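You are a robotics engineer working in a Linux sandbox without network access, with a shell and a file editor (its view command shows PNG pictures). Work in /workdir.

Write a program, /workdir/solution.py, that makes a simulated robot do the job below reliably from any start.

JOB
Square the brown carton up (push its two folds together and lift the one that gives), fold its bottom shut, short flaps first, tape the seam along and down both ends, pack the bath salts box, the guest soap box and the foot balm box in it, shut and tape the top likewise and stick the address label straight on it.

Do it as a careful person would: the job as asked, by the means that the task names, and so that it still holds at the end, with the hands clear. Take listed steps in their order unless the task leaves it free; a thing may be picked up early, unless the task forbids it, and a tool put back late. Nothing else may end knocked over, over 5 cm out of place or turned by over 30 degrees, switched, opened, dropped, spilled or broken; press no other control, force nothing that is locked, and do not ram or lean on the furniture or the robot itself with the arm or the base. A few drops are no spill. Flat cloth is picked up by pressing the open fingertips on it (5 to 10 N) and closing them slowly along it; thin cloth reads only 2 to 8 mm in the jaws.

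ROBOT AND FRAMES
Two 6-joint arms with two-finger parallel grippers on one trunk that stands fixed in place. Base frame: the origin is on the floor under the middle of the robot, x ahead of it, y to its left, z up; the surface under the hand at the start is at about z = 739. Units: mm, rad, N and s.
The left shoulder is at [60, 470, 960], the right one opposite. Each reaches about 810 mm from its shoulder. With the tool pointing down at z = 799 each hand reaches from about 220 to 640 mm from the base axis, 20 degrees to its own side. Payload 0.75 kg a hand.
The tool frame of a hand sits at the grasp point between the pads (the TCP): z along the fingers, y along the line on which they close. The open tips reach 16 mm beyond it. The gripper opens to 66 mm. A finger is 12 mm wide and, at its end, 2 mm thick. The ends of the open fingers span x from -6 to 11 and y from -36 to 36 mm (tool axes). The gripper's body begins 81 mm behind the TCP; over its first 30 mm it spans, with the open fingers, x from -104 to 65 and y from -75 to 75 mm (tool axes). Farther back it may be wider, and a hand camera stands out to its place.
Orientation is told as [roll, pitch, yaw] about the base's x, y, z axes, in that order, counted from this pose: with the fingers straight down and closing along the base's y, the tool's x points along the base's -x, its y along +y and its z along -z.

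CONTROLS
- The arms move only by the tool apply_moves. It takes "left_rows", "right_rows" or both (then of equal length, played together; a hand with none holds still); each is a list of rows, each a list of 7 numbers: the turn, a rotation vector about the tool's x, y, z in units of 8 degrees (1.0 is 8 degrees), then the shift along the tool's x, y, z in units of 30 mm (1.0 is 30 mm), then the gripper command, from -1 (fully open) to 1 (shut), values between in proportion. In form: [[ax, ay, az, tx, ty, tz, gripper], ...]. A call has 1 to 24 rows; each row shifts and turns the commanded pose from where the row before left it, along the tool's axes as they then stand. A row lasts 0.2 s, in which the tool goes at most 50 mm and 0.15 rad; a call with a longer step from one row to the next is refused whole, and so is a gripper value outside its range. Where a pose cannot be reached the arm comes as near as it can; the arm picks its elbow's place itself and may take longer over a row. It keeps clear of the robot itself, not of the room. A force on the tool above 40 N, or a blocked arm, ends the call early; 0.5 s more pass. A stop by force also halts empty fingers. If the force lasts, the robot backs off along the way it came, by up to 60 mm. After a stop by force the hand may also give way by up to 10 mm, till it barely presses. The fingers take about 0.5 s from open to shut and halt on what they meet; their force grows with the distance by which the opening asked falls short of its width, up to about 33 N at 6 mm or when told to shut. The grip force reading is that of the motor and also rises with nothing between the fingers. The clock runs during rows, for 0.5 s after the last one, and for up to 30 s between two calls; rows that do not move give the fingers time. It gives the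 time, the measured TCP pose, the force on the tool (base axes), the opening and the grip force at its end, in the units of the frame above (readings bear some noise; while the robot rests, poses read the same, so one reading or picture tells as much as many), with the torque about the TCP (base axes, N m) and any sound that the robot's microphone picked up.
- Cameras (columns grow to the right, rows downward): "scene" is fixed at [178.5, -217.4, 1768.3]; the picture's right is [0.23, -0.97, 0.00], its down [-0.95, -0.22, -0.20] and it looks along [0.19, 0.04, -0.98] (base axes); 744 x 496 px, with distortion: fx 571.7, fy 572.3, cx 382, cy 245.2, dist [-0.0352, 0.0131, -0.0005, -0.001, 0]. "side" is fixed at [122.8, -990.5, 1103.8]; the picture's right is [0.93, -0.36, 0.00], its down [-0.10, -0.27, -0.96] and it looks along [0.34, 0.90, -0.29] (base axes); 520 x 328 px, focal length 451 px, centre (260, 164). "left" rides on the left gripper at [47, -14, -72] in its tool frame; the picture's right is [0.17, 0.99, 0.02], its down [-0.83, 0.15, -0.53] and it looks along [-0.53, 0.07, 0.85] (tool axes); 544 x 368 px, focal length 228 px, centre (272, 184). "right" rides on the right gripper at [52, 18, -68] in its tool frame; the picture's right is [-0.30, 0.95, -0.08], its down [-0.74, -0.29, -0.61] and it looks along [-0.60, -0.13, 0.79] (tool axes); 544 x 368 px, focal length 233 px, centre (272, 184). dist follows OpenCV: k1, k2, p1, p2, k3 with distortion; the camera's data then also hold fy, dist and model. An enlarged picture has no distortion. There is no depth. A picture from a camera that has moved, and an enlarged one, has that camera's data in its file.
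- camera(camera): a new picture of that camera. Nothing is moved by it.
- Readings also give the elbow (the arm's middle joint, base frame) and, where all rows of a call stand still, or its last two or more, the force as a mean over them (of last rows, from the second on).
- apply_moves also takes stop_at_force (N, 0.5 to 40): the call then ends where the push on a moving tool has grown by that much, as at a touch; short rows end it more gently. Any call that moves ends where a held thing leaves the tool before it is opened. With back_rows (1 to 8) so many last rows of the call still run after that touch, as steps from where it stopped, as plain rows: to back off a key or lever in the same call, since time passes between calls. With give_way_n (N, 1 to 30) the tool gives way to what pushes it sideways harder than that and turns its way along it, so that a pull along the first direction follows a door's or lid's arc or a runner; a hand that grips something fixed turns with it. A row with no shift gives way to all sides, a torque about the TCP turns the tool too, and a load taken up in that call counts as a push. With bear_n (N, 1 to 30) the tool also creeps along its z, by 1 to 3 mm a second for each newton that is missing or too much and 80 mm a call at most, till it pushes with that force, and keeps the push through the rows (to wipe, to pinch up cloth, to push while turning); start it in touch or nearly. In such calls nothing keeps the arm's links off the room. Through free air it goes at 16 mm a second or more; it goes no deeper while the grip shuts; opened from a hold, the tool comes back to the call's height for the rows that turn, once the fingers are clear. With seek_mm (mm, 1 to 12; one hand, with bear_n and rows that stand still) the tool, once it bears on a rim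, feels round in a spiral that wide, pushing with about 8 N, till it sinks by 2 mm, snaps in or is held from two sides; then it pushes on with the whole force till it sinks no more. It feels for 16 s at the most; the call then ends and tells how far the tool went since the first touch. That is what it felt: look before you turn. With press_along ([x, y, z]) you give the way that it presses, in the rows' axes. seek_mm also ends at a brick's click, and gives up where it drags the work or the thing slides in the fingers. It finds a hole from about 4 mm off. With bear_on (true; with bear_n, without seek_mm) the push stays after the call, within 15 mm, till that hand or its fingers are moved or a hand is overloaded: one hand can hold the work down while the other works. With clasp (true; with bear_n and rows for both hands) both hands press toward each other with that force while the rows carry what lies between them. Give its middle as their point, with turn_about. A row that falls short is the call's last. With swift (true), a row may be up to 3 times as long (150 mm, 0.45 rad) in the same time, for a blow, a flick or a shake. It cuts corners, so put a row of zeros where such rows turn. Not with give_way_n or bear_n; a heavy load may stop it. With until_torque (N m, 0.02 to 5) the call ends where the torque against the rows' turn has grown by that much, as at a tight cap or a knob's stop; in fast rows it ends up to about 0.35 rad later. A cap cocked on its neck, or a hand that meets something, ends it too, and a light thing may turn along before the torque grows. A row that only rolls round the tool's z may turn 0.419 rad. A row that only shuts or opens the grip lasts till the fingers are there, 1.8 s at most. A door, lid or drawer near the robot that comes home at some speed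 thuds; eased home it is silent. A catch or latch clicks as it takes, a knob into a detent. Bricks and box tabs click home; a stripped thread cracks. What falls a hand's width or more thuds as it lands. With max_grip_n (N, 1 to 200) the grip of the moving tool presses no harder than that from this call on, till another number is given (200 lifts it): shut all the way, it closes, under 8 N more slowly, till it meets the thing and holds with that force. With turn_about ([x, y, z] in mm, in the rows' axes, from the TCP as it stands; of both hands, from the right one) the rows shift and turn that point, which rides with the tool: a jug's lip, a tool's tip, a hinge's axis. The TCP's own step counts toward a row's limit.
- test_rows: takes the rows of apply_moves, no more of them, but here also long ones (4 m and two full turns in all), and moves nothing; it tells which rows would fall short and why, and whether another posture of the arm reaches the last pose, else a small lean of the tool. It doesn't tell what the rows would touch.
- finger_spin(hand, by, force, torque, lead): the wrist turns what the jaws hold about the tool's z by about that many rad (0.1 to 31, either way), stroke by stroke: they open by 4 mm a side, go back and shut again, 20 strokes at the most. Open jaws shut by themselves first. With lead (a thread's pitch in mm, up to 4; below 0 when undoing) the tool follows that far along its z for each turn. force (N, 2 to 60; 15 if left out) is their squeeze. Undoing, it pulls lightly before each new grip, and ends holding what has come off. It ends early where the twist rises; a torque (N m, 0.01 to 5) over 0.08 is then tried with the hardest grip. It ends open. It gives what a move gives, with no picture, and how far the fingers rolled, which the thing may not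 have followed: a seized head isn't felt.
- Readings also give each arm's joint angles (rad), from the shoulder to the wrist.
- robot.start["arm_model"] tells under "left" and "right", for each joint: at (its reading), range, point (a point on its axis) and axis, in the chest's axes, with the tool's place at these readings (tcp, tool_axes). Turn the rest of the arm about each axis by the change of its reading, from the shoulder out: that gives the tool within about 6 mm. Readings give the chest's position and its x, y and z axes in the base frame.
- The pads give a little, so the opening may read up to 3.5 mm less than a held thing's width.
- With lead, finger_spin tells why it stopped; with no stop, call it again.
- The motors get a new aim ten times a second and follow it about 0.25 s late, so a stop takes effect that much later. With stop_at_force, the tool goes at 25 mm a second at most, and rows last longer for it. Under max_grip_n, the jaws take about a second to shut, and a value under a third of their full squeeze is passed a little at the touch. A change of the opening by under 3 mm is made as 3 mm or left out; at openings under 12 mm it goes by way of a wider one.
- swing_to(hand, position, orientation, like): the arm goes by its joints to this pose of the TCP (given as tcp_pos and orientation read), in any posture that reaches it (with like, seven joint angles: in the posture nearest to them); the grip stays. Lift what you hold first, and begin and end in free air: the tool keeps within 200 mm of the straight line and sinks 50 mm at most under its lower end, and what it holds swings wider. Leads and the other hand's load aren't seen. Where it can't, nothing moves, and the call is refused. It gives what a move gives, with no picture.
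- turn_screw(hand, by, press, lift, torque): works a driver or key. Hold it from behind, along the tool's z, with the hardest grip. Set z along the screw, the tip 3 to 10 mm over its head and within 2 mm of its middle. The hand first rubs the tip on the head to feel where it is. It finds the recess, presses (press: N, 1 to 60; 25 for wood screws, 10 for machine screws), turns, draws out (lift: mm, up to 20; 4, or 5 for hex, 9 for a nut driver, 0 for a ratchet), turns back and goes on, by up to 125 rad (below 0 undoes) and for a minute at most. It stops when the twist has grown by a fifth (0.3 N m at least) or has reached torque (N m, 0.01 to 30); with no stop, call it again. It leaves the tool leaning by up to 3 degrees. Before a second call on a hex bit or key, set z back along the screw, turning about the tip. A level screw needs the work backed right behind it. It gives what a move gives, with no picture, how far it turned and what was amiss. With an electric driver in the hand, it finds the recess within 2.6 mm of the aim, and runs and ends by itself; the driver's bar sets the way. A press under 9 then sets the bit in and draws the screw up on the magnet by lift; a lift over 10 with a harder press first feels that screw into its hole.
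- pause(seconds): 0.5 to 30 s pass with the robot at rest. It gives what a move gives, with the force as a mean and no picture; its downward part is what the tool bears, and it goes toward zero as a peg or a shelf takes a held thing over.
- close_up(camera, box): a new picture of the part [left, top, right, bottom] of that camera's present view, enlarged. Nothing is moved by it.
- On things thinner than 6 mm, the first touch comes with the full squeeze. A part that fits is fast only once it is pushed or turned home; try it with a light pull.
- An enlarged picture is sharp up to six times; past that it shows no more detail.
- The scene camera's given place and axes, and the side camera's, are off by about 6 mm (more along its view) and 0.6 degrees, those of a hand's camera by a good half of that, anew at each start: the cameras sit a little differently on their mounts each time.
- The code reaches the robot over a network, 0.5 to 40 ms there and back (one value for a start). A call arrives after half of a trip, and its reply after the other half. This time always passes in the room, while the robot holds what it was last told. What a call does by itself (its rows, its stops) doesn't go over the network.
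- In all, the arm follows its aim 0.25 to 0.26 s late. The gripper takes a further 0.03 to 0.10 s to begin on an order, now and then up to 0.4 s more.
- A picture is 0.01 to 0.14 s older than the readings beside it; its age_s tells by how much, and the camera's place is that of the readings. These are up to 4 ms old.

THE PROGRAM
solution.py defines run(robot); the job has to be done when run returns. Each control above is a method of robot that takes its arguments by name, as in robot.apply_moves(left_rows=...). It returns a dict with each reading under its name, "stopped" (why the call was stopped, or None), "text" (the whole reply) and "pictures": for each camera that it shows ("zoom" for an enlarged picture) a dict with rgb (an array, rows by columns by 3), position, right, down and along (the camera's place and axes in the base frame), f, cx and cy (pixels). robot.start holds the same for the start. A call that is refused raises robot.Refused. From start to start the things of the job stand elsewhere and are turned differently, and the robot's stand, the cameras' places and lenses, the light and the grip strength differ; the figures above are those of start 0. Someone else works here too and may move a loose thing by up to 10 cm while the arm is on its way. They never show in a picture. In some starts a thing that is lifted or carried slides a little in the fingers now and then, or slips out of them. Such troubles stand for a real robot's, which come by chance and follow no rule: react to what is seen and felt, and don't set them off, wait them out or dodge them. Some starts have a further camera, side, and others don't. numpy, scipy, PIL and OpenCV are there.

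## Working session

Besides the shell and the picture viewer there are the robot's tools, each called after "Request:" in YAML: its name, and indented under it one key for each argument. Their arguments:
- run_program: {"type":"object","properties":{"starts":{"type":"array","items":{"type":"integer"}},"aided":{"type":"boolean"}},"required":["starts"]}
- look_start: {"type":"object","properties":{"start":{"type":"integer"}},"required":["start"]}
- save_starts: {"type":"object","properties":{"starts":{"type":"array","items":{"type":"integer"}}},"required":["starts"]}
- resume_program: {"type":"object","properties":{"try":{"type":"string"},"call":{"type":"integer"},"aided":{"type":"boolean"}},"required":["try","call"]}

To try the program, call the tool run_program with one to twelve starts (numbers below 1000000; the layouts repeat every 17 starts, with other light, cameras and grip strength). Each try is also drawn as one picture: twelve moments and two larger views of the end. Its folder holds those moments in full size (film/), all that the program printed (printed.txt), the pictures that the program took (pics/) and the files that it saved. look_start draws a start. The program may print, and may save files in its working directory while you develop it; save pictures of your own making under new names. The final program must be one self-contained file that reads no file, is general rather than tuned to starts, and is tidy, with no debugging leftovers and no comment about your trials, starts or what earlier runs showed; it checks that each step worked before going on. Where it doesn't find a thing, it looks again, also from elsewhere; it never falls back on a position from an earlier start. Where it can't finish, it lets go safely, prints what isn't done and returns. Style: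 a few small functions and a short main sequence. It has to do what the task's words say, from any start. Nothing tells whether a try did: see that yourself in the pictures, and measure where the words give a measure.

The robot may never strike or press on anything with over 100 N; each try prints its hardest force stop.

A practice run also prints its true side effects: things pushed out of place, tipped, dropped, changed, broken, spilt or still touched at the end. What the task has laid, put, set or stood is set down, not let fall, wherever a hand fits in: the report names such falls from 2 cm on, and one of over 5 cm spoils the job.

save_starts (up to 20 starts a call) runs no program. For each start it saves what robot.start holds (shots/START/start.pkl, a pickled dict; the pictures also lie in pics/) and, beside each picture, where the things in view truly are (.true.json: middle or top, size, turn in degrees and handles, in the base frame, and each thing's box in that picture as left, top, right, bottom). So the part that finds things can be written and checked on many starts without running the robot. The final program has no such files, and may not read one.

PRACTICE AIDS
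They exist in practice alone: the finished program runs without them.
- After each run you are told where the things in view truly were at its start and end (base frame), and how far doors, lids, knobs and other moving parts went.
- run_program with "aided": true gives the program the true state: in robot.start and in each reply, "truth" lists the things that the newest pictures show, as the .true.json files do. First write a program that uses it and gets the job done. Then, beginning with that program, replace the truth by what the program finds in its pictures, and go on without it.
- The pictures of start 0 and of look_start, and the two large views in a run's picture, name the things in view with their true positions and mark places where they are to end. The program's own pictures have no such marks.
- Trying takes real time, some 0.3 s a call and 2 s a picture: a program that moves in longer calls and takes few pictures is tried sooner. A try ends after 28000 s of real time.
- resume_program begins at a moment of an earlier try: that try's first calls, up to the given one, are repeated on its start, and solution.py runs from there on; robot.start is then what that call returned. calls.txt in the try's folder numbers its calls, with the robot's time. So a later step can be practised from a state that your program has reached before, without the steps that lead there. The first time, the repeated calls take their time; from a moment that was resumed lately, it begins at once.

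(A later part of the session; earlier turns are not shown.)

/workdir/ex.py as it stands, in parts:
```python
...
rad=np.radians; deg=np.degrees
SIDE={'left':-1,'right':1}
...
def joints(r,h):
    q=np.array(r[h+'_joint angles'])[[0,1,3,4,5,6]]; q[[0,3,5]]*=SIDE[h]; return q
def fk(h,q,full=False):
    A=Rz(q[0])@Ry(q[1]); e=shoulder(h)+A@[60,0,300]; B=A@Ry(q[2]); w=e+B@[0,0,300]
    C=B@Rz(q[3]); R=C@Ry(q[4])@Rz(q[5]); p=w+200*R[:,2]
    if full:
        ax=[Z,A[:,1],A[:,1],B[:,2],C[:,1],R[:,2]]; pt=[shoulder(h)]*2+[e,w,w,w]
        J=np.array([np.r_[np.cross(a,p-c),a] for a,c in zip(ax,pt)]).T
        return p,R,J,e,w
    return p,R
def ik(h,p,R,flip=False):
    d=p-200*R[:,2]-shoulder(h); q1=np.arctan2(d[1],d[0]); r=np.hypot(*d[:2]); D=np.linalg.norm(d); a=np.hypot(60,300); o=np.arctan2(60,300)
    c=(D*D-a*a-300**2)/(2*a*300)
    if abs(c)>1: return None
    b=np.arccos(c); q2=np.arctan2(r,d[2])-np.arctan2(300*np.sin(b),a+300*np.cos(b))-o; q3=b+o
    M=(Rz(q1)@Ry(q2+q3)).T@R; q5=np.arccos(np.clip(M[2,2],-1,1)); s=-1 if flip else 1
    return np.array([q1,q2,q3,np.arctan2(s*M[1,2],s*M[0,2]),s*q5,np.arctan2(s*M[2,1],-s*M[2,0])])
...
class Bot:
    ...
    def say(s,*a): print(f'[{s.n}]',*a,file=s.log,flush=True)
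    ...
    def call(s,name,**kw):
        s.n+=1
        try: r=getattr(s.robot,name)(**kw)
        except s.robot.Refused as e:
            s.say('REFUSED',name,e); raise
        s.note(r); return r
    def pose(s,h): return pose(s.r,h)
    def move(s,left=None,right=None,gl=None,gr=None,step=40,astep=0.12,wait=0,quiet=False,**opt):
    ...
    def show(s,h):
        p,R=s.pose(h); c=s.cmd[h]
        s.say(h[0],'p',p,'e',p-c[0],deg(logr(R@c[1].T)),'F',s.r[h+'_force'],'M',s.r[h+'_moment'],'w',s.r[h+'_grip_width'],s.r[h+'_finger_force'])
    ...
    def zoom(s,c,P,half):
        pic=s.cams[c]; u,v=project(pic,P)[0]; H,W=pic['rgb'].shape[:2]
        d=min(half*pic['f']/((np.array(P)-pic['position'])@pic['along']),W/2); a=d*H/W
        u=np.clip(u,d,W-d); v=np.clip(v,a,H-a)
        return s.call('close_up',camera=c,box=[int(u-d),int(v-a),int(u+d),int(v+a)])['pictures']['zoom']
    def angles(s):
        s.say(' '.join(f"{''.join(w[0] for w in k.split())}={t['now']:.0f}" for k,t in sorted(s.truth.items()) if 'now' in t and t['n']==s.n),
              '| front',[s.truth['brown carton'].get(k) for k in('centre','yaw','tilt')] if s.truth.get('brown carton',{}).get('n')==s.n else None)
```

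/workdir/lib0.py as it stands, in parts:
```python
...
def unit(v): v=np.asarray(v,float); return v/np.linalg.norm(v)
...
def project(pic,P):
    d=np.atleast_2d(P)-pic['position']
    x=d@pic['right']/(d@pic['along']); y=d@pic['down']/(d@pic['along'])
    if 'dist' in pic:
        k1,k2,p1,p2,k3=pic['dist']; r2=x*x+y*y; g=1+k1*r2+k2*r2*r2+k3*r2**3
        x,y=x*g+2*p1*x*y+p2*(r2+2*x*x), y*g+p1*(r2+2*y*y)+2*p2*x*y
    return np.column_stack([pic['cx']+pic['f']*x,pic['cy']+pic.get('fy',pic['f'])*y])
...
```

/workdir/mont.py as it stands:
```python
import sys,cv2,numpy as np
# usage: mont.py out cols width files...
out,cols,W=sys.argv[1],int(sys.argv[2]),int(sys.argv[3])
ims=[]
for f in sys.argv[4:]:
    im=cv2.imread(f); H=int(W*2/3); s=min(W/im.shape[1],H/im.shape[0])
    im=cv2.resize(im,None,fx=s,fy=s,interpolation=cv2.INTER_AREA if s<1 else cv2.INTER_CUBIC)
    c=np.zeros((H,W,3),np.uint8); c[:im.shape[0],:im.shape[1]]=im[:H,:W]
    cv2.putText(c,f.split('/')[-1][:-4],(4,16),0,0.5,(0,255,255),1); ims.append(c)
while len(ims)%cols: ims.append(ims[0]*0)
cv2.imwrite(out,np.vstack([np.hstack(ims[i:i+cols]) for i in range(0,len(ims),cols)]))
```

Request:
run_program:
  starts: [1]

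```text
start 1: the program ran to its end; ended at 16 s after 11 calls; force stops 0; side effects: none; picture: runs/006_start1/film.png
truly, at the start (base frame, mm): brown carton middle [407.0, -114.0, 734.0], turned -80.0 degrees; bath salts box middle [464.0, 259.0, 751.0], turned -79.0 degrees; brown carton inside top [363.0, -122.0, 811.0], turned -80.0 degrees; guest soap box middle [323.0, 57.0, 746.0], turned 39.0 degrees; foot balm box middle [342.0, 286.0, 749.0], turned -147.0 degrees; address label middle [554.0, 130.0, 807.0], turned -88.0 degrees; brown carton left bottom flap middle [318.0, -94.0, 740.0], turned to 0.0 degrees (shut 90.0, open 0.0); brown carton front bottom flap middle [320.0, -129.0, 734.0], turned to 0.0 degrees (shut 90.0, open 0.0); brown carton left wall middle [401.0, -79.0, 740.0], turned to 2.0 degrees (shut 90.0, open 0.0); brown carton back bottom flap middle [345.0, -277.0, 743.0], turned to 0.0 degrees (shut 90.0, open 0.0); brown carton back wall middle [433.0, -262.0, 743.0], turned to 178.0 degrees (shut 90.0, open 0.0); brown carton left top flap middle [485.0, -65.0, 740.0], turned to 0.0 degrees (shut 90.0, open 0.0); brown carton right bottom flap middle [355.0, -311.0, 737.0], turned to -0.0 degrees (shut 90.0, open 0.0); brown carton front top flap middle [495.0, -99.0, 734.0], turned to 0.0 degrees (shut 90.0, open 0.0); brown carton right wall middle [439.0, -297.0, 737.0], turned to 2.0 degrees (shut 90.0, open 0.0); brown carton back top flap middle [520.0, -247.0, 743.0], turned to 0.0 degrees (shut 90.0, open 0.0)
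truly, at the end (base frame, mm): brown carton middle [407.0, -114.0, 734.0], turned -80.0 degrees; bath salts box middle [464.0, 259.0, 751.0], turned -79.0 degrees; brown carton inside top [363.0, -122.0, 811.0], turned -80.0 degrees; guest soap box middle [323.0, 57.0, 746.0], turned 39.0 degrees; foot balm box middle [342.0, 286.0, 749.0], turned -147.0 degrees; address label middle [554.0, 130.0, 807.0], turned -88.0 degrees; brown carton right top flap middle [523.0, -282.0, 737.0], turned to -0.0 degrees (shut 90.0, open 0.0); brown carton back top flap middle [520.0, -247.0, 743.0], turned to 0.0 degrees (shut 90.0, open 0.0); brown carton right wall middle [439.0, -297.0, 737.0], turned to 2.0 degrees (shut 90.0, open 0.0); brown carton back wall middle [433.0, -262.0, 743.0], turned to 178.0 degrees (shut 90.0, open 0.0); brown carton right bottom flap middle [355.0, -311.0, 737.0], turned to -0.0 degrees (shut 90.0, open 0.0); brown carton back bottom flap middle [345.0, -277.0, 743.0], turned to 0.0 degrees (shut 90.0, open 0.0); red tape gun middle [477.0, -505.0, 761.0], turned 19.0 degrees; brown carton front top flap middle [495.0, -99.0, 734.0], turned to 0.0 degrees (shut 90.0, open 0.0); brown carton left top flap middle [485.0, -65.0, 740.0], turned to 0.0 degrees (shut 90.0, open 0.0); brown carton left wall middle [401.0, -79.0, 740.0], turned to 2.0 degrees (shut 90.0, open 0.0)
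truly, parts that move: brown carton left bottom flap turns from 90 (shut) to 0 (open) degrees: 0 at the start, 0 to 0 on the way, 0 at the end; brown carton front bottom flap turns from 90 (shut) to 0 (open) degrees: 0 at the start, 0 to 0 on the way, 0 at the end; brown carton left wall turns from 90 (shut) to 0 (open) degrees: 2 at the start, 2 to 2 on the way, 2 at the end; brown carton back bottom flap turns from 90 (shut) to 0 (open) degrees: 0 at the start, 0 to 0 on the way, 0 at the end; brown carton back wall turns from 90 (shut) to 0 (open) degrees: 178 at the start, 178 to 178 on the way, 178 at the end; brown carton left top flap turns from 90 (shut) to 0 (open) degrees: 0 at the start, 0 to 0 on the way, 0 at the end; brown carton right bottom flap turns from 90 (shut) to 0 (open) degrees: -0 at the start, -0 to -0 on the way, -0 at the end; brown carton front top flap turns from 90 (shut) to 0 (open) degrees: 0 at the start, 0 to 0 on the way, 0 at the end
```

```bash
cd /workdir; d=$(ls -d runs/* | tail -1); cat $d/log.txt; python3 - <<EOF
from ex import *
out=pickle.load(open('$d/out.pkl','rb'))
ims=[]
for z,(p,R) in out:
    a=0 if abs(R[:,1]@unit(p-z['position']))>0.7 else 1
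    s=2.0; us=np.arange(-130,130,1/s); vs=np.arange(-200,40,1/s); U,V=np.meshgrid(us,vs)
    P=p+U.reshape(-1,1)*R[:,a]+V.reshape(-1,1)*R[:,2]
    m=project(z,P).astype(np.float32).reshape(*U.shape,2)
    im=cv2.remap(z['rgb'],m[...,0],m[...,1],cv2.INTER_CUBIC); im=(255*(im/255.)**0.55).astype(np.uint8)
    for u in range(-120,130,20):
        cv2.line(im,(int((u+130)*s),0),(int((u+130)*s),479),(255,255,0) if u==0 else (90,160,255),1); cv2.putText(im,str(u),(int((u+130)*s)-12,474),0,0.35,(255,0,0))
    for v in range(-200,40,20):
        cv2.line(im,(0,int((v+200)*s)),(519,int((v+200)*s)),(255,255,0) if v==0 else (90,160,255),1); cv2.putText(im,str(v),(0,int((v+200)*s)-2),0,0.35,(255,0,0))
    cv2.putText(im,'xy'[a],(490,20),0,0.8,(255,0,0),2); ims.append(im)
ims.append(ims[0]*0)
cv2.imwrite('w/a.png',np.vstack([np.hstack(ims[:3]),np.hstack(ims[3:6])])[:,:,::-1])
EOF
```

```text
[0] [ 610.4  113.  1775.1] [ 103.4 -836.  1180.2]
[1] l p [ 301.8  344.5 1100.1] e [ 1.8 -5.5  0.1] [-0.2  0.  -0. ] F [3.6, -1.5, 0.8] M [-0.03, -0.17, 0.01] w 66.0 0.1
[2] r p [ 380.5 -327.8  960.6] e [0.5 2.2 0.6] [0.8 0.2 0.1] F [2.9, 0.7, 1.3] M [0.07, -0.02, -0.01] w 66.0 0.0
[4] r p [ 379.9 -329.   958.4] e [-0.1  1.  -1.6] [ 0.5  0.  -0.2] F [1.7, 1.9, -1.0] M [0.01, -0.04, 0.0] w 66.0 0.1
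[6] r p [ 379.9 -329.   958.4] e [-0.1  1.  -1.6] [ 0.5  0.  -0.2] F [2.5, 1.7, -0.7] M [0.0, -0.08, 0.01] w 0.0 25.2
[8] r p [ 493.  -316.3  964.1] e [ 1.1 -0.   5.2] [ 0.6 -0.1 -0.2] F [0.8, -0.4, 2.3] M [0.0, 0.11, 0.02] w 65.7 0.1
[10] STOP None ['right hand out of reach, approached as far as the arm can: row 8 (row 8: joint 6 at its end (1 is at the shoulder); short by 2.0 mm and 0.052 rad)']
[10] r p [ 491.4 -316.4  961. ] e [-0.5 -0.1  2.1] [-39.2  -4.4  14.2] F [-2.1, -0.7, 0.5] M [-0.05, -0.19, -0.02] w 65.7 0.1
```

View /workdir/w/a.png

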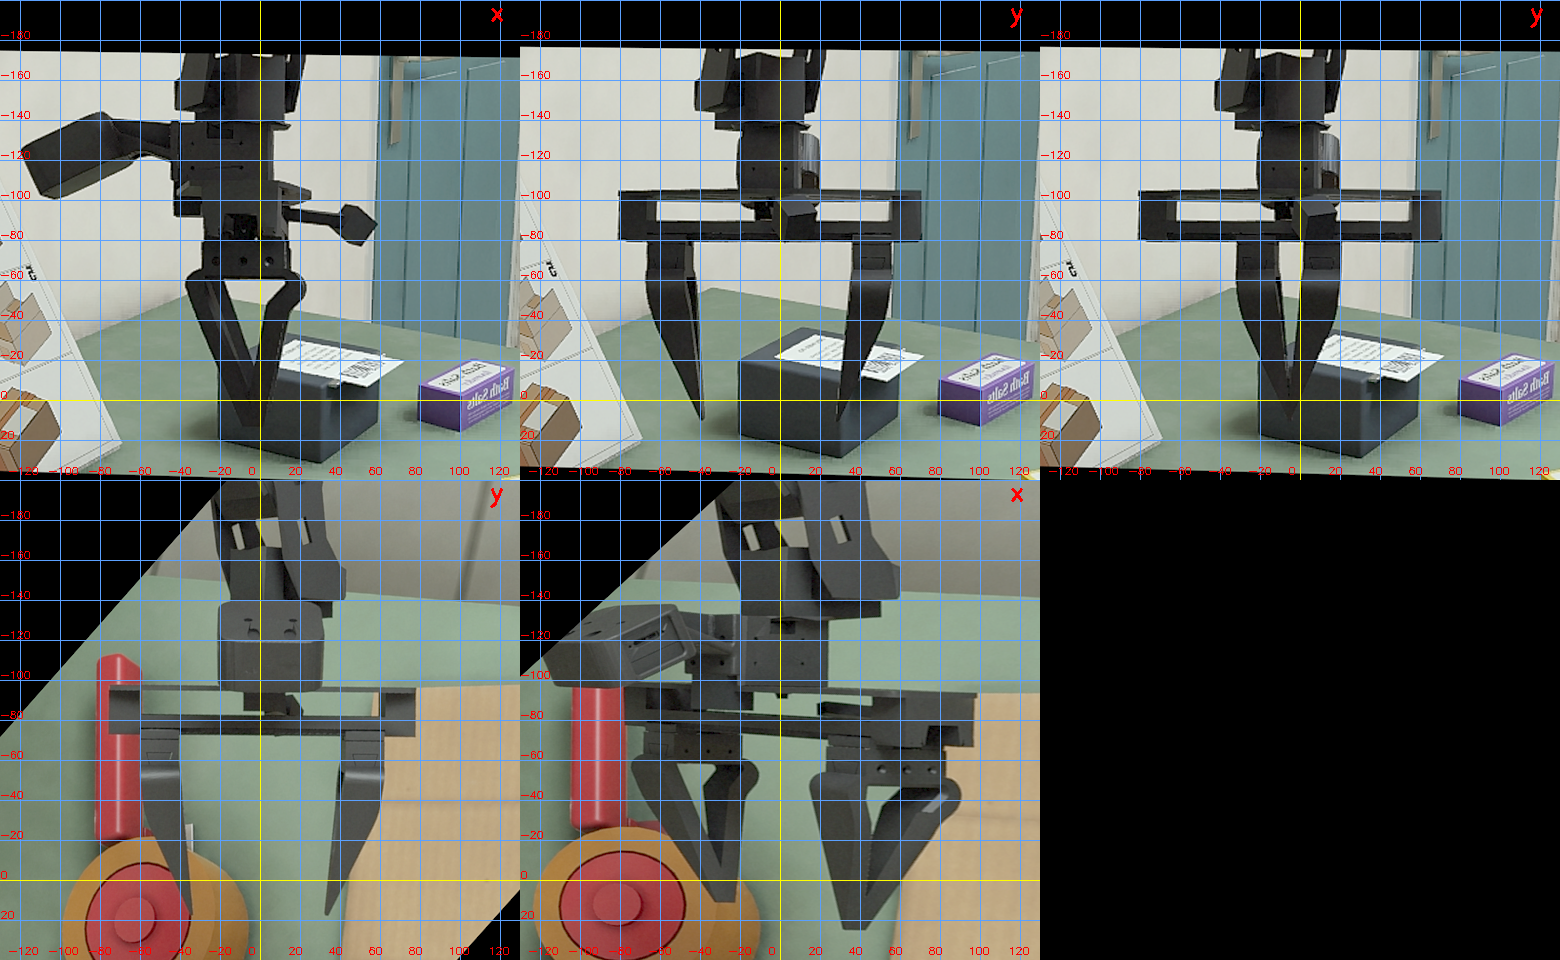

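```bash
cd /workdir
cat > solution.py <<'EOF'
import sys
sys.path.insert(0,'/workdir')
from ex import *
def tilted(d,t):
    z=np.sin(t)*d-np.cos(t)*Z; x=-(np.cos(t)*d+np.sin(t)*Z); return np.column_stack([x,np.cross(z,x),z])
def run(robot):
    b=Bot(robot)
    c=b.truth['brown carton']; a=rad(c['yaw']); ex=np.array([np.cos(a),np.sin(a),0]); ey=np.cross(Z,ex)
    o=np.array([*c['centre'][:2],c['foot_top_z'][0]]); b.v.update(o=o,ex=ex,ey=ey)
    RL=tilted(ex,rad(45)); RR=tilted(-ex,rad(10))
    tl=lambda tip:(tip-16*RL[:,2],RL); tr=lambda tip:(tip-16*RR[:,2],RR)
    b.move(tl(o-ex*130+Z*120),tr(o+ex*285+Z*120),quiet=True)
    b.move(tl(o-ex*130+Z*25),tr(o+ex*285+Z*25),step=20,quiet=True)
    b.move(tl(o-ex*130-Z*6),tr(o+ex*285-Z*6),step=5,wait=2)
    b.zoom('scene',o+ex*75,330)
    b.move(tl(o-ex*108-Z*6),tr(o+ex*255-Z*6),step=4,wait=2); b.angles()
    b.zoom('side',o+ex*280,150)
    for th in (5,10,20,35,50,65,80,90,100):
        t=rad(th); p=o+ex*(110+146*np.cos(t))+Z*(146*np.sin(t)-6)
        b.move(None,tr(p),step=6,wait=2); b.angles()
        if th in(20,65,100): b.zoom('side',o+ex*75+Z*70,300); b.show('left')
    b.move(None,tr(p+ex*60+Z*30),step=6,wait=2); b.angles()
    b.zoom('side',o+ex*75+Z*70,300)
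    b.call('pause',seconds=5); b.angles()
EOF
cat > last.sh <<'EOF'
#!/bin/bash
# usage: last.sh [cols width pattern]
cd /workdir; d=$(ls -d runs/* | tail -1); echo $d; cat $d/log.txt | cut -c1-220 | tail -${TAIL:-60}; python3 mont.py w/a.png ${1:-3} ${2:-500} $(ls $d/pics/*.png | grep -v /000_ | grep -E "${3:-.}")
EOF
chmod +x last.sh
```

```text
(no output)
```

Request:
run_program:
  starts: [8]
  aided: true

```text
start 8: the program ran to its end; ended at 37 s after 21 calls; force stops 0; side effects: gift salts is still touched; picture: runs/007_start8/film.png
truly, at the start (base frame, mm): brown carton middle [495.0, -66.0, 741.0], turned -76.0 degrees; bath salts box middle [458.0, 141.0, 758.0], turned -160.0 degrees; brown carton inside top [451.0, -77.0, 818.0], turned -76.0 degrees; guest soap box middle [328.0, 153.0, 754.0], turned -63.0 degrees; foot balm box middle [361.0, 325.0, 756.0], turned 5.0 degrees; address label middle [503.0, 329.0, 814.0], turned -91.0 degrees; brown carton front bottom flap middle [408.0, -88.0, 741.0], turned to 0.0 degrees (shut 90.0, open 0.0); brown carton left bottom flap middle [404.0, -53.0, 747.0], turned to 0.0 degrees (shut 90.0, open 0.0); brown carton back bottom flap middle [445.0, -233.0, 750.0], turned to 0.0 degrees (shut 90.0, open 0.0); brown carton left wall middle [486.0, -32.0, 747.0], turned to 2.0 degrees (shut 90.0, open 0.0); label feeder middle [529.0, 328.0, 777.0], turned -91.0 degrees; brown carton back wall middle [531.0, -212.0, 750.0], turned to 178.0 degrees (shut 90.0, open 0.0); brown carton right bottom flap middle [457.0, -266.0, 744.0], turned to -0.0 degrees (shut 90.0, open 0.0); brown carton right wall middle [540.0, -246.0, 744.0], turned to 2.0 degrees (shut 90.0,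 open 0.0); brown carton left top flap middle [569.0, -11.0, 747.0], turned to 0.0 degrees (shut 90.0, open 0.0); brown carton front top flap middle [581.0, -45.0, 741.0], turned to 0.0 degrees (shut 90.0, open 0.0)
truly, at the end (base frame, mm): brown carton middle [488.0, -53.0, 741.0], turned -76.0 degrees; bath salts box middle [475.0, 122.0, 758.0], turned -158.0 degrees; brown carton inside top [445.0, -64.0, 818.0], turned -76.0 degrees; guest soap box middle [328.0, 153.0, 754.0], turned -63.0 degrees; foot balm box middle [361.0, 325.0, 756.0], turned 5.0 degrees; address label middle [503.0, 329.0, 814.0], turned -91.0 degrees; brown carton left wall middle [479.0, -19.0, 747.0], turned to 2.0 degrees (shut 90.0, open 0.0); brown carton left top flap middle [561.0, 2.0, 747.0], turned to 0.0 degrees (shut 90.0, open 0.0); brown carton left bottom flap middle [397.0, -40.0, 747.0], turned to 0.0 degrees (shut 90.0, open 0.0); brown carton front top flap middle [574.0, -31.0, 741.0], turned to 0.0 degrees (shut 90.0, open 0.0); brown carton front bottom flap middle [402.0, -75.0, 741.0], turned to 0.0 degrees (shut 90.0, open 0.0); brown carton back wall middle [525.0, -199.0, 750.0], turned to 178.0 degrees (shut 90.0, open 0.0); brown carton right wall middle [534.0, -233.0, 744.0], turned to 2.0 degrees (shut 90.0, open 0.0); brown carton back top flap middle [611.0, -177.0, 750.0], turned to 0.0 degrees (shut 90.0, open 0.0); brown carton back bottom flap middle [439.0, -221.0, 750.0], turned to 0.0 degrees (shut 90.0, open 0.0); brown carton right top flap middle [616.0, -212.0, 744.0], turned to -0.0 degrees (shut 90.0, open 0.0)
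truly, parts that move: brown carton front bottom flap turns from 90 (shut) to 0 (open) degrees: 0 at the start, 0 to 0 on the way, 0 at the end; brown carton left bottom flap turns from 90 (shut) to 0 (open) degrees: 0 at the start, 0 to 0 on the way, 0 at the end; brown carton back bottom flap turns from 90 (shut) to 0 (open) degrees: 0 at the start, 0 to 0 on the way, 0 at the end; brown carton left wall turns from 90 (shut) to 0 (open) degrees: 2 at the start, 2 to 2 on the way, 2 at the end; brown carton back wall turns from 90 (shut) to 0 (open) degrees: 178 at the start, 178 to 178 on the way, 178 at the end; brown carton right bottom flap turns from 90 (shut) to 0 (open) degrees: -0 at the start, -0 to -0 on the way, -0 at the end; brown carton right wall turns from 90 (shut) to 0 (open) degrees: 2 at the start, 2 to 2 on the way, 2 at the end; brown carton left top flap turns from 90 (shut) to 0 (open) degrees: 0 at the start, 0 to 0 on the way, 0 at the end
```

```bash
/workdir/last.sh
```

```text
runs/007_start8
[3] l p [469.2  65.8 768.8] e [ 8.4 -5.3 24.5] [-1.9 -0.2  1.4] F [-11.1, 9.5, 25.8] M [2.05, 0.7, 0.36] w 65.9 0.1
[3] r p [ 565.3 -342.   755.2] e [0.7 3.2 6.4] [ 0.5 -0.2  0.2] F [-5.8, -1.6, 7.4] M [-0.09, 0.24, 0.08] w 65.9 0.1
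[5] l p [481.4  53.2 768.5] e [15.3  3.4 24.2] [-1.8 -0.8  1.8] F [-9.5, 11.1, 24.3] M [1.78, 0.77, 0.18] w 65.9 0.1
[5] r p [ 566.6 -339.3  755. ] e [  9.2 -23.2   6.2] [ 0.2 -0.1 -3.1] F [-1.8, -6.4, 11.2] M [-0.02, -0.14, -0.18] w 64.5 0.0
[5] bbf=0 btf=0 bw=178 fbf=0 ftf=0 lbf=0 ltf=0 lw=2 rbf=-0 rw=2 | front [[495.0, -66.0, 741.0], -76.0, 0]
[7] r p [ 557.3 -312.6  755.6] e [-0.2  4.  -5.9] [0.3 0.4 0.2] F [3.0, 1.5, -1.8] M [0.0, -0.17, -0.02] w 65.9 0.1
[7] bbf=0 btf=0 bw=178 fbf=0 ftf=0 lbf=0 ltf=0 lw=2 rbf=-0 rw=2 | front [[488.0, -54.0, 741.0], -76.0, 0]
[8] r p [ 555.  -312.7  762.8] e [ -2.1   2.2 -11.3] [0.3 0.9 0.1] F [8.4, 2.1, -4.6] M [0.08, -0.13, -0.05] w 65.9 0.1
[8] bbf=0 btf=0 bw=178 fbf=0 ftf=0 lbf=0 ltf=0 lw=2 rbf=-0 rw=2 | front [[488.0, -53.0, 741.0], -76.0, 0]
[9] r p [ 551.8 -307.3  785.7] e [ -3.7   1.2 -13. ] [0.2 1.4 0.1] F [5.0, 1.3, -3.8] M [0.08, -0.1, -0.04] w 65.9 0.0
[9] bbf=0 btf=0 bw=178 fbf=0 ftf=0 lbf=0 ltf=0 lw=2 rbf=-0 rw=2 | front [[488.0, -53.0, 741.0], -76.0, 0]
[10] l p [481.4  52.8 768.7] e [15.3  3.  24.4] [-1.7 -0.8  1.7] F [-8.2, 10.3, 23.2] M [1.71, 0.74, 0.1] w 65.9 0.0
[11] r p [ 546.1 -291.5  816.7] e [ -5.1  -0.  -15.8] [0.  1.7 0. ] F [1.5, 0.0, -3.3] M [0.09, -0.16, -0.04] w 65.9 0.2
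[11] bbf=0 btf=0 bw=178 ftf=0 lbf=0 ltf=0 lw=2 rbf=-0 rtf=-0 rw=2 | front [[488.0, -53.0, 741.0], -76.0, 0]
[12] r p [ 540.9 -267.5  844.8] e [ -4.1  -1.  -15.8] [-0.1  1.7  0. ] F [0.9, -1.0, -4.3] M [0.08, -0.16, -0.01] w 65.9 0.0
[12] bbf=0 btf=0 bw=178 ftf=0 lbf=0 ltf=0 lw=2 rbf=-0 rtf=-0 rw=2 | front [[488.0, -53.0, 741.0], -76.0, 0]
[13] r p [ 534.5 -237.   865.9] e [ -2.7  -1.7 -15.2] [-0.3  1.7  0. ] F [0.2, 0.1, -4.2] M [0.06, -0.12, 0.01] w 65.9 0.0
[13] bbf=0 bw=178 fbf=0 ftf=0 lbf=0 ltf=0 lw=2 rbf=-0 rtf=-0 rw=2 | front [[488.0, -53.0, 741.0], -76.0, 0]
[14] l p [481.4  52.8 768.8] e [15.3  3.  24.5] [-1.7 -0.8  1.7] F [-9.5, 10.6, 23.4] M [1.74, 0.78, 0.13] w 65.9 0.1
[15] r p [ 527.8 -200.2  887.8] e [-0.6 -0.2 -4.7] [0.1 0.6 0.1] F [-5.7, -2.5, -1.9] M [0.14, -0.13, -0.01] w 65.9 0.0
[15] bbf=0 btf=0 bw=178 fbf=0 ftf=0 lbf=0 ltf=0 lw=2 rtf=-0 rw=2 | front [[488.0, -53.0, 741.0], -76.0, 0]
[16] r p [ 521.2 -175.6  896.1] e [-1.1 -0.2  1.3] [ 0.2  0.1 -0. ] F [-9.0, -5.8, -1.2] M [0.15, -0.13, -0.04] w 65.9 0.0
[16] bbf=0 btf=0 bw=178 fbf=0 ftf=0 lbf=0 ltf=0 lw=2 rtf=-0 rw=2 | front [[488.0, -53.0, 741.0], -76.0, 0]
[17] r p [ 516.1 -151.3  893.4] e [-0.1 -0.5  0.9] [ 0.2  0.  -0. ] F [-8.9, -5.5, -1.1] M [0.07, -0.08, -0.02] w 65.9 0.0
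[17] bbf=0 btf=0 bw=178 fbf=0 ftf=0 lbf=0 ltf=0 lw=2 rtf=-0 rw=2 | front [[488.0, -53.0, 741.0], -76.0, 0]
[18] l p [481.4  52.8 768.8] e [15.3  3.  24.5] [-1.7 -0.8  1.7] F [-8.4, 11.3, 23.4] M [1.74, 0.79, 0.17] w 65.9 0.0
[19] r p [ 531.2 -207.3  910.6] e [  0.5   1.7 -11.9] [-0.3  0.9 -0.1] F [11.0, 4.7, -0.4] M [0.0, -0.12, -0.03] w 65.9 0.0
[19] bbf=0 btf=0 bw=178 fbf=0 ftf=0 lbf=0 ltf=0 lw=2 rtf=-0 rw=2 | front [[488.0, -53.0, 741.0], -76.0, 0]
[21] bbf=0 btf=0 bw=178 fbf=0 ftf=0 lbf=0 ltf=0 lw=2 rtf=-0 rw=2 | front [[488.0, -53.0, 741.0], -76.0, 0]
```

View /workdir/w/a.png

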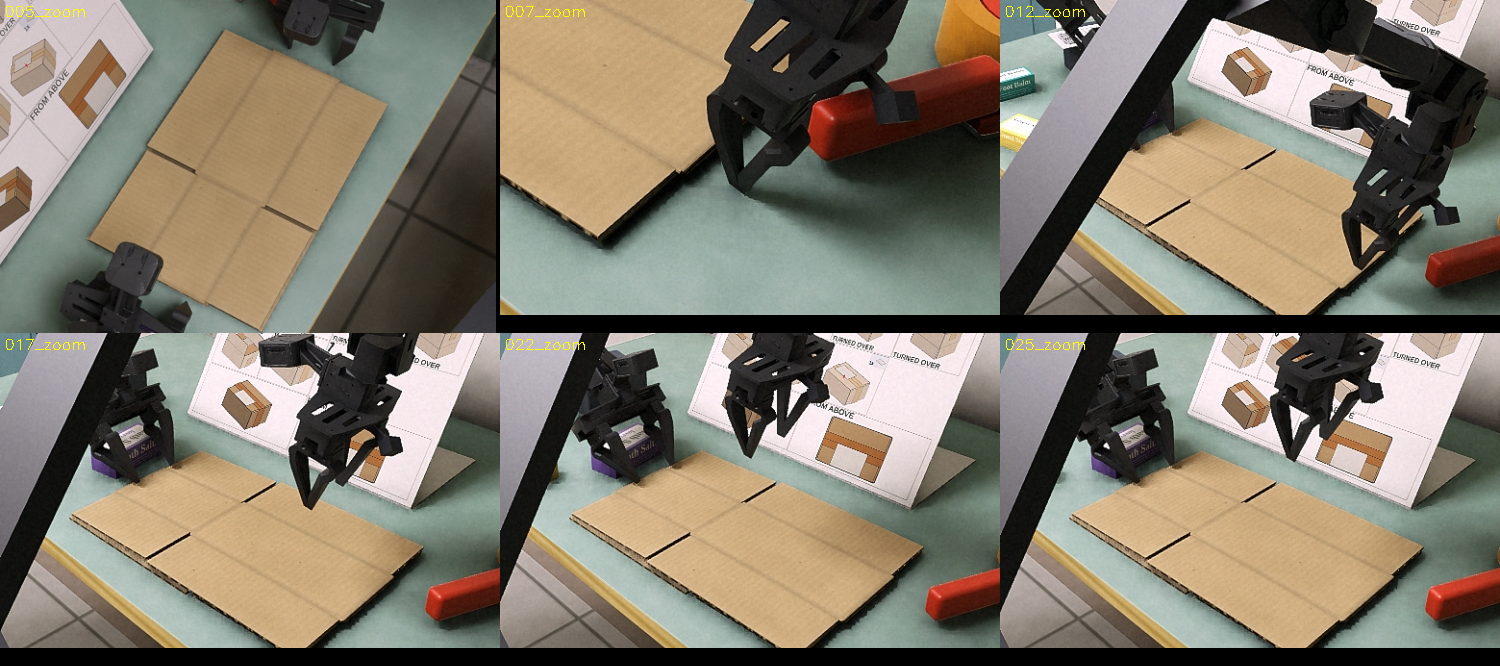

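```bash
cd /workdir; cat >> ex.py <<'EOF'
    def settle(s,left=None,right=None,tol=1.5,n=4,show=True):
        T={h:t for h,t in(('left',left),('right',right)) if t is not None}
        for k in range(n):
            new={}
            for h,(p,R) in T.items():
                q,Q=s.pose(h)
                if np.linalg.norm(p-q)>tol: new[h]=(s.cmd[h][0]+(p-q),R@Q.T@s.cmd[h][1])
            if not new: break
            s.move(**new,quiet=True)
        if show:
            for h,(p,R) in T.items(): s.say(h[0],'settled',k,s.pose(h)[0]-p)
def tilted(d,t):
    z=np.sin(t)*d-np.cos(t)*Z; x=-(np.cos(t)*d+np.sin(t)*Z); return np.column_stack([x,np.cross(z,x),z])
EOF
cat > solution.py <<'EOF'
import sys
sys.path.insert(0,'/workdir')
from ex import *
def run(robot):
    b=Bot(robot)
    c=b.truth['brown carton']; a=rad(c['yaw']); ex=np.array([np.cos(a),np.sin(a),0]); ey=np.cross(Z,ex)
    o=np.array([*c['centre'][:2],c['foot_top_z'][0]]); b.v.update(o=o,ex=ex,ey=ey)
    RL=tilted(ex,rad(20)); RR=tilted(-ex,rad(12))
    tl=lambda tip:(tip-16*RL[:,2],RL); tr=lambda tip:(tip-16*RR[:,2],RR)
    b.move(tl(o-ex*128+Z*120),tr(o+ex*278+Z*120),quiet=True)
    b.move(tl(o-ex*128+Z*25),tr(o+ex*278+Z*25),step=20,quiet=True)
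    b.move(tl(o-ex*128-Z*6),tr(o+ex*278-Z*6),step=5,wait=2)
    b.move(tl(o-ex*128-Z*4),tr(o+ex*278+Z*3),step=5,wait=2)
    b.move(None,tr(o+ex*235+Z*3),step=4,wait=2); b.show('left'); b.angles()
    b.zoom('side',o+ex*280,150)
    for th in (5,10,20,35,50,65,80,90):
        t=rad(th); p=o+ex*(92+146*np.cos(t))+Z*(146*np.sin(t)+3)
        b.move(None,tr(p),step=6,wait=2); b.angles()
        if th in(20,65,90): b.zoom('side',o+ex*75+Z*70,300); b.show('left')
    b.move(None,tr(p+ex*80+Z*30),step=6,wait=2); b.angles()
    b.zoom('side',o+ex*75+Z*70,300)
    b.call('pause',seconds=5); b.angles()
EOF
```

```text
(no output)
```

Request:
run_program:
  starts: [1]
  aided: true

```text
start 1: the program ran to its end; ended at 37 s after 20 calls; force stops 0; side effects: none; picture: runs/008_start1/film.png
truly, at the start (base frame, mm): brown carton middle [407.0, -114.0, 734.0], turned -80.0 degrees; bath salts box middle [464.0, 259.0, 751.0], turned -79.0 degrees; brown carton inside top [363.0, -122.0, 811.0], turned -80.0 degrees; guest soap box middle [323.0, 57.0, 746.0], turned 39.0 degrees; foot balm box middle [342.0, 286.0, 749.0], turned -147.0 degrees; address label middle [554.0, 130.0, 807.0], turned -88.0 degrees; brown carton left bottom flap middle [318.0, -94.0, 740.0], turned to 0.0 degrees (shut 90.0, open 0.0); brown carton front bottom flap middle [320.0, -129.0, 734.0], turned to 0.0 degrees (shut 90.0, open 0.0); brown carton left wall middle [401.0, -79.0, 740.0], turned to 2.0 degrees (shut 90.0, open 0.0); brown carton back bottom flap middle [345.0, -277.0, 743.0], turned to 0.0 degrees (shut 90.0, open 0.0); brown carton back wall middle [433.0, -262.0, 743.0], turned to 178.0 degrees (shut 90.0, open 0.0); brown carton left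 top flap middle [485.0, -65.0, 740.0], turned to 0.0 degrees (shut 90.0, open 0.0); brown carton right bottom flap middle [355.0, -311.0, 737.0], turned to -0.0 degrees (shut 90.0, open 0.0); brown carton front top flap middle [495.0, -99.0, 734.0], turned to 0.0 degrees (shut 90.0, open 0.0); brown carton right wall middle [439.0, -297.0, 737.0], turned to 2.0 degrees (shut 90.0, open 0.0); brown carton back top flap middle [520.0, -247.0, 743.0], turned to 0.0 degrees (shut 90.0, open 0.0)
truly, at the end (base frame, mm): brown carton middle [408.0, -101.0, 734.0], turned -79.0 degrees; bath salts box middle [464.0, 259.0, 751.0], turned -79.0 degrees; brown carton inside top [364.0, -109.0, 811.0], turned -79.0 degrees; guest soap box middle [323.0, 57.0, 746.0], turned 39.0 degrees; foot balm box middle [342.0, 286.0, 749.0], turned -147.0 degrees; address label middle [554.0, 130.0, 807.0], turned -88.0 degrees; brown carton left wall middle [401.0, -67.0, 740.0], turned to 2.0 degrees (shut 90.0, open 0.0); brown carton left top flap middle [485.0, -51.0, 740.0], turned to 0.2 degrees (shut 90.0, open 0.0); brown carton left bottom flap middle [318.0, -82.0, 740.0], turned to 0.2 degrees (shut 90.0, open 0.0); brown carton front top flap middle [495.0, -85.0, 734.0], turned to -0.0 degrees (shut 90.0, open 0.0); brown carton front bottom flap middle [320.0, -117.0, 734.0], turned to 0.0 degrees (shut 90.0, open 0.0); brown carton right wall middle [442.0, -283.0, 737.0], turned to 2.0 degrees (shut 90.0, open 0.0); brown carton back wall middle [435.0, -248.0, 743.0], turned to 178.0 degrees (shut 90.0, open 0.0); brown carton right top flap middle [525.0, -267.0, 737.0], turned to -0.0 degrees (shut 90.0, open 0.0); brown carton right bottom flap middle [358.0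, -299.0, 737.0], turned to -0.0 degrees (shut 90.0, open 0.0); red tape gun middle [477.0, -505.0, 761.0], turned 19.0 degrees
truly, parts that move: brown carton left bottom flap turns from 90 (shut) to 0 (open) degrees: 0 at the start, 0 to 0.2 on the way, 0.2 at the end; brown carton front bottom flap turns from 90 (shut) to 0 (open) degrees: 0 at the start, 0 to 0 on the way, 0 at the end; brown carton left wall turns from 90 (shut) to 0 (open) degrees: 2 at the start, 2 to 2 on the way, 2 at the end; brown carton back bottom flap turns from 90 (shut) to 0 (open) degrees: 0 at the start, 0 to 0 on the way, 0 at the end; brown carton back wall turns from 90 (shut) to 0 (open) degrees: 178 at the start, 178 to 178 on the way, 178 at the end; brown carton left top flap turns from 90 (shut) to 0 (open) degrees: 0 at the start, 0 to 0.2 on the way, 0.2 at the end; brown carton right bottom flap turns from 90 (shut) to 0 (open) degrees: -0 at the start, -0 to -0 on the way, -0 at the end; brown carton front top flap turns from 90 (shut) to 0 (open) degrees: 0 at the start, 0 to 0 on the way, -0 at the end
```

```bash
/workdir/last.sh
```

```text
runs/008_start1
[3] l p [383.7  15.2 750. ] e [-0.1 -2.2  9. ] [-0.2 -0.2 -0.4] F [-4.6, 7.0, 12.9] M [0.18, 0.47, -0.28] w 66.0 0.0
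[3] r p [ 457.3 -387.9  750.5] e [1.4 3.2 8.8] [ 0.7 -0.1 -0.4] F [-4.5, -1.9, 18.6] M [-0.31, 0.77, 0.14] w 66.0 0.2
[4] l p [383.6  15.2 750. ] e [-0.2 -2.2  7. ] [-0.2 -0.2 -0.6] F [-6.3, 9.0, 13.4] M [-0.01, 0.46, -0.23] w 66.0 0.0
[4] r p [ 457.  -387.9  750.7] e [1.1 3.2 0. ] [ 0.8 -0.  -0.3] F [1.6, 0.1, 3.8] M [-0.15, -0.01, -0.03] w 65.7 0.0
[5] r p [ 453.5 -363.9  750.5] e [  5.1 -15.2  -0.2] [ 0.2  0.3 -2.8] F [2.7, -6.8, 3.5] M [-0.07, -0.09, -0.1] w 65.7 0.0
[5] l p [383.7  15.7 749.9] e [-0.1 -1.7  6.9] [-0.1  0.2  0.1] F [-4.4, 6.3, 10.1] M [0.19, 0.25, -0.06] w 66.0 0.1
[5] btf=0 bw=178 ftf=0 lbf=0 ltf=0 lw=2 rbf=-0 rtf=-0 rw=2 | front [[402.0, -101.0, 734.0], -79.0, 0]
[7] r p [ 452.5 -363.8  756.8] e [  3.7 -12.7  -6.6] [ 0.2  0.7 -2.9] F [6.1, -4.2, -4.3] M [0.01, -0.14, -0.28] w 66.0 0.0
[7] btf=0 bw=178 ftf=0 lbf=0 ltf=0 lw=2 rbf=-0 rtf=-0 rw=2 | front [[402.0, -101.0, 736.0], -80.0, 1]
[8] r p [ 452.3 -363.   770.1] e [  3.8 -13.5  -5.9] [ 0.2  0.7 -2.9] F [6.1, -5.2, -4.2] M [-0.02, -0.15, -0.28] w 66.0 0.1
[8] btf=0 bw=178 ftf=0 lbf=0 ltf=0 lw=2 rbf=-0 rtf=-0 rw=2 | front [[402.0, -101.0, 740.0], -80.0, 3]
[9] r p [ 449.2 -360.6  792.8] e [  1.8 -17.6  -7.8] [-0.1  1.  -3.1] F [3.1, -6.7, -4.0] M [0.02, -0.21, -0.29] w 66.0 0.1
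[9] btf=0 bw=178 ftf=0 lbf=0 ltf=0 lw=2 rbf=-0 rtf=-0 rw=2 | front [[401.0, -101.0, 746.0], -80.0, 6]
[10] l p [383.6  15.7 749.9] e [-0.2 -1.7  6.9] [-0.1  0.2  0.1] F [-6.8, 9.9, 13.3] M [0.07, 0.11, 0.04] w 66.0 0.1
[11] r p [ 449.3 -354.7  825.5] e [  5.  -29.   -8.9] [-0.6  0.9 -3.1] F [1.5, -10.7, -2.1] M [-0.04, -0.08, -0.06] w 66.0 0.0
[11] btf=0 bw=178 fbf=0 ftf=0 lbf=0 ltf=0 lw=2 rbf=-0 rtf=-0 rw=2 | front [[401.0, -99.0, 756.0], -80.0, 12]
[12] r p [ 452.  -346.   855.7] e [ 12.2 -45.7  -6.8] [-1.5  0.3 -2.5] F [0.5, -18.7, 1.6] M [-0.12, 0.11, 0.3] w 65.9 0.0
[12] btf=0 bw=178 fbf=0 ftf=0 lbf=0 ltf=0 lw=2 rbf=-0 rtf=-0 rw=2 | front [[402.0, -97.0, 765.0], -79.0, 16]
[13] STOP stopped in row 7 (right hand): the arm was blocked (hand on something outside); the commanded pose is now the measured one ['stops so far: 1', 'stopped in row 7 (right hand): the arm was blocked (hand on someth
[13] r p [ 455.9 -340.7  872.1] e [ 21.6 -72.1 -10.9] [-2.2 -0.5 -1.9] F [1.2, 0.0, 1.8] M [-0.09, 0.13, 0.09] w 66.0 0.0
[13] btf=0 bw=178 fbf=0 ftf=0 lbf=0 ltf=0 lw=2 rbf=-0 rtf=-0 rw=2 | front [[404.0, -96.0, 770.0], -78.0, 19]
[14] l p [384.2  16.  750.1] e [ 0.4 -1.4  7.1] [-0.2  0.3  1. ] F [0.9, 0.4, 2.0] M [0.09, -0.04, 0.09] w 65.8 0.0
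[15] STOP None ['stops so far: 1']
[15] r p [ 457.1 -335.   876.7] e [  29.1 -102.2  -17.7] [-3.6 -0.6 -2.6] F [-2.7, -12.2, 1.8] M [-0.06, 0.0, 0.34] w 66.0 0.2
[15] btf=0 bw=178 fbf=0 ftf=0 lbf=0 ltf=0 lw=2 rbf=-0 rtf=-0 rw=2 | front [[407.0, -92.0, 771.0], -79.0, 20]
[16] STOP None ['stops so far: 1']
[16] r p [ 463.1 -330.6  881.6] e [  39.5 -122.7  -15.1] [-4.5 -1.4 -2.9] F [-4.6, -20.8, 5.8] M [-0.13, 0.19, 0.64] w 66.0 0.1
[16] btf=0 bw=178 fbf=0 ftf=0 lbf=0 ltf=0 lw=2 rbf=-0 rtf=-0 rw=2 | front [[410.0, -89.0, 773.0], -78.0, 21]
[17] l p [389.8  21.3 749.8] e [6.  3.9 6.8] [0.  0.4 1.8] F [0.0, 5.8, 5.9] M [0.13, -0.36, 0.33] w 65.7 0.1
[18] STOP None ['stops so far: 1']
[18] r p [ 456.5 -357.1  906.2] e [ 19.1 -70.4 -20.5] [-2.5  0.6 -2.2] F [4.6, 1.6, -1.7] M [0.0, -0.15, -0.03] w 66.0 0.1
[18] bw=178 fbf=0 ftf=-0 lbf=0 ltf=0 lw=2 rbf=-0 rtf=-0 rw=2 | front [[408.0, -101.0, 734.0], -79.0, 0]
[20] bw=178 fbf=0 ftf=-0 lbf=0 ltf=0 lw=2 rbf=-0 rtf=-0 rw=2 | front [[408.0, -101.0, 734.0], -79.0, 0]
```

View /workdir/w/a.png

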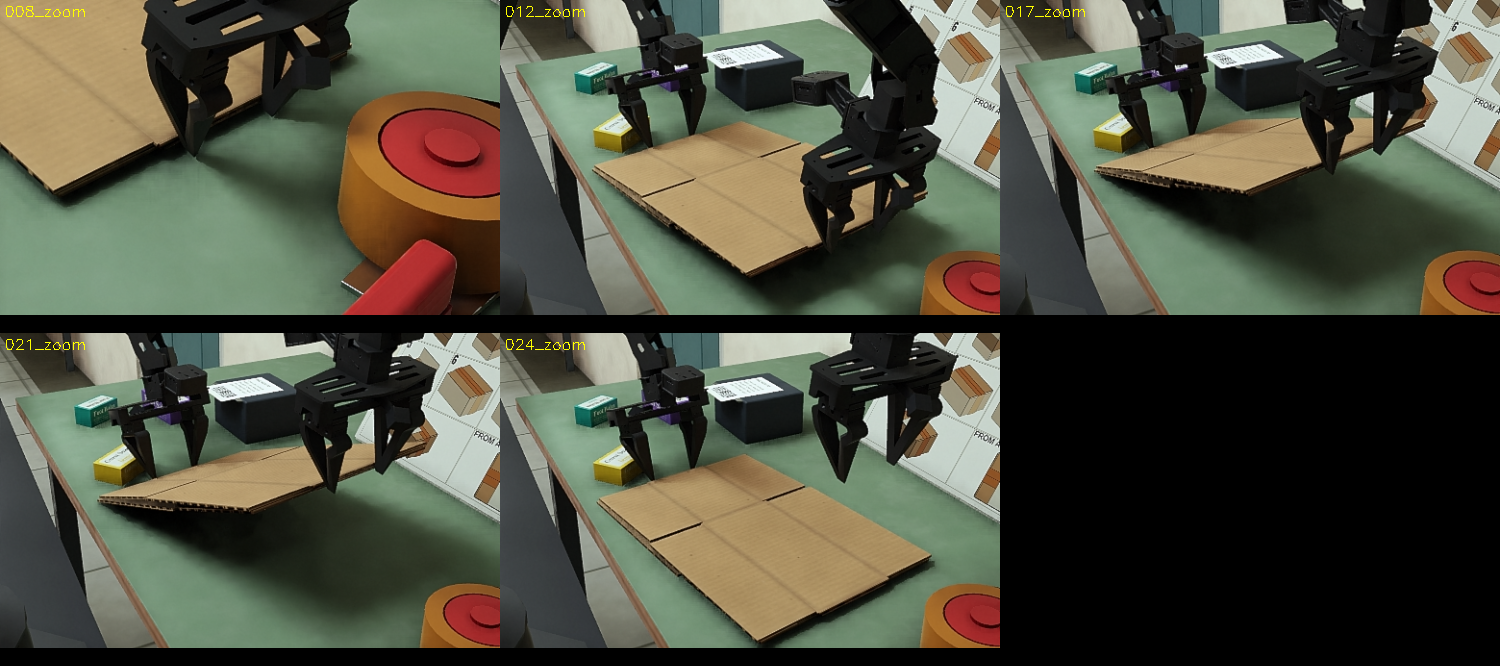

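```bash
cd /workdir; cat > fitk.py <<'EOF'
from ex import *
import sys
np.set_printoptions(precision=3)
for run,mx in (('005_start1',99),('006_start1',9),('007_start8',99),('008_start1',12)):
    H=pickle.load(open(f'runs/{run}/hist.pkl','rb'))
    for h in SIDE:
        A=[];B=[];last=None
        for n,v in H.items():
            if n>mx or n==0: continue
            cmd,g,r,*_=pickle.loads(v)
            if r['t']==last: continue
            last=r['t']
            q=joints(r,h); qc=ik(h,*cmd[h],flip=q[4]<0); qm=ik(h,*pose(r,h),flip=q[4]<0)
            if qc is None: continue
            J=fk(h,q,True)[2]; tau=J.T@np.r_[r[h+'_force'],np.array(r[h+'_moment'])*1000]/1000
            A.append(qm-qc);B.append(tau)
        A=np.array(A);B=np.array(B)
        k=(A*B).sum(0)/(A*A).sum(0)
        print(run,h,'k',k,'res',(B-A*k).std(0),'dq',np.abs(A).max(0))
        if run=='007_start8' and h=='right': print(np.c_[A*1000,B][-12:])
EOF
python3 fitk.py
```

```text
005_start1 left k [ 68.69  258.029 243.649 -19.73  345.99    6.612] res [0.272 0.837 0.631 0.245 0.248 0.045] dq [0.014 0.029 0.008 0.014 0.004 0.07 ]
005_start1 right k [ 87.309 185.879 231.733   4.79   40.743   1.711] res [0.594 1.72  0.529 0.258 0.842 0.046] dq [0.018 0.046 0.028 0.022 0.019 0.018]
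006_start1 left k [  2.932   4.525 137.294 -16.289 364.663   1.241] res [0.162 0.147 0.316 0.117 0.087 0.014] dq [0.014 0.012 0.012 0.003 0.003 0.013]
006_start1 right k [-14.326  79.812  78.522  -1.975  23.681  -0.8  ] res [0.24  0.34  0.595 0.104 0.452 0.004] dq [0.002 0.011 0.007 0.012 0.012 0.007]
007_start8 left k [ 39.499 243.477 207.107   1.68  113.064   8.299] res [0.332 0.58  0.509 0.095 0.405 0.059] dq [0.023 0.04  0.009 0.018 0.009 0.054]
007_start8 right k [ 63.205  39.734 186.206  -7.143  87.641   4.957] res [0.371 1.664 1.223 0.203 1.387 0.033] dq [0.049 0.027 0.014 0.01  0.013 0.007]
[[-48.549  -6.714 -10.351   2.415  13.154   7.233  -3.188  -5.378  -1.948  -0.658   0.328   0.153]
 [  5.04   18.358 -13.49    7.333   1.398  -1.495   0.256   0.1    -0.869   0.11   -0.813  -0.009]
 [  1.96   26.2    -7.771  10.076  -3.555  -6.233  -0.327   0.527  -2.019   0.097  -1.899   0.022]
 [  0.814  27.226  -3.109   9.737  -0.681  -4.873  -0.217   0.947  -0.885   0.037  -1.173   0.017]
 [ -0.585  27.321   7.019   9.75   -4.236  -5.517  -0.308   1.32    0.242  -0.107  -0.496   0.006]
 [ -2.33   26.228   8.398   8.862  -4.651  -6.365  -0.674   2.002   0.86   -0.342  -0.317  -0.022]
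 [ -3.209  26.56    4.586   6.191  -1.249  -5.282   0.011   2.061   1.007  -0.13   -0.184  -0.034]
 [ -1.824   9.196  -0.097   5.744   0.586  -4.617   0.359   1.299   2.014   0.012   1.077  -0.019]
 [ -0.881  -6.408   7.654   4.545  -2.101  -1.951  -0.076   1.162   2.865  -0.172   1.949   0.011]
 [ -1.881  -2.837   2.724   3.494  -0.533  -2.425   0.312   1.203   2.793  -0.079   1.993   0.003]
 [  1.865  26.809  -7.948   1.855  -2.771   3.385  -0.706  -0.489  -2.879  -0.094  -2.504   0.01 ]
 [  1.865  26.809  -7.948   1.855  -2.771   3.385  -0.003  -0.643  -2.869   0.157  -2.453   0.007]]
008_start1 left k [  13.449  361.598 -103.016    3.167  103.973    8.569] res [0.243 0.62  0.823 0.093 0.302 0.056] dq [0.004 0.016 0.008 0.008 0.016 0.018]
008_start1 right k [ 68.877  81.05  183.207  45.809  87.927   6.603] res [0.214 1.26  0.454 0.402 0.582 0.087] dq [0.104 0.02  0.008 0.028 0.019 0.045]
```

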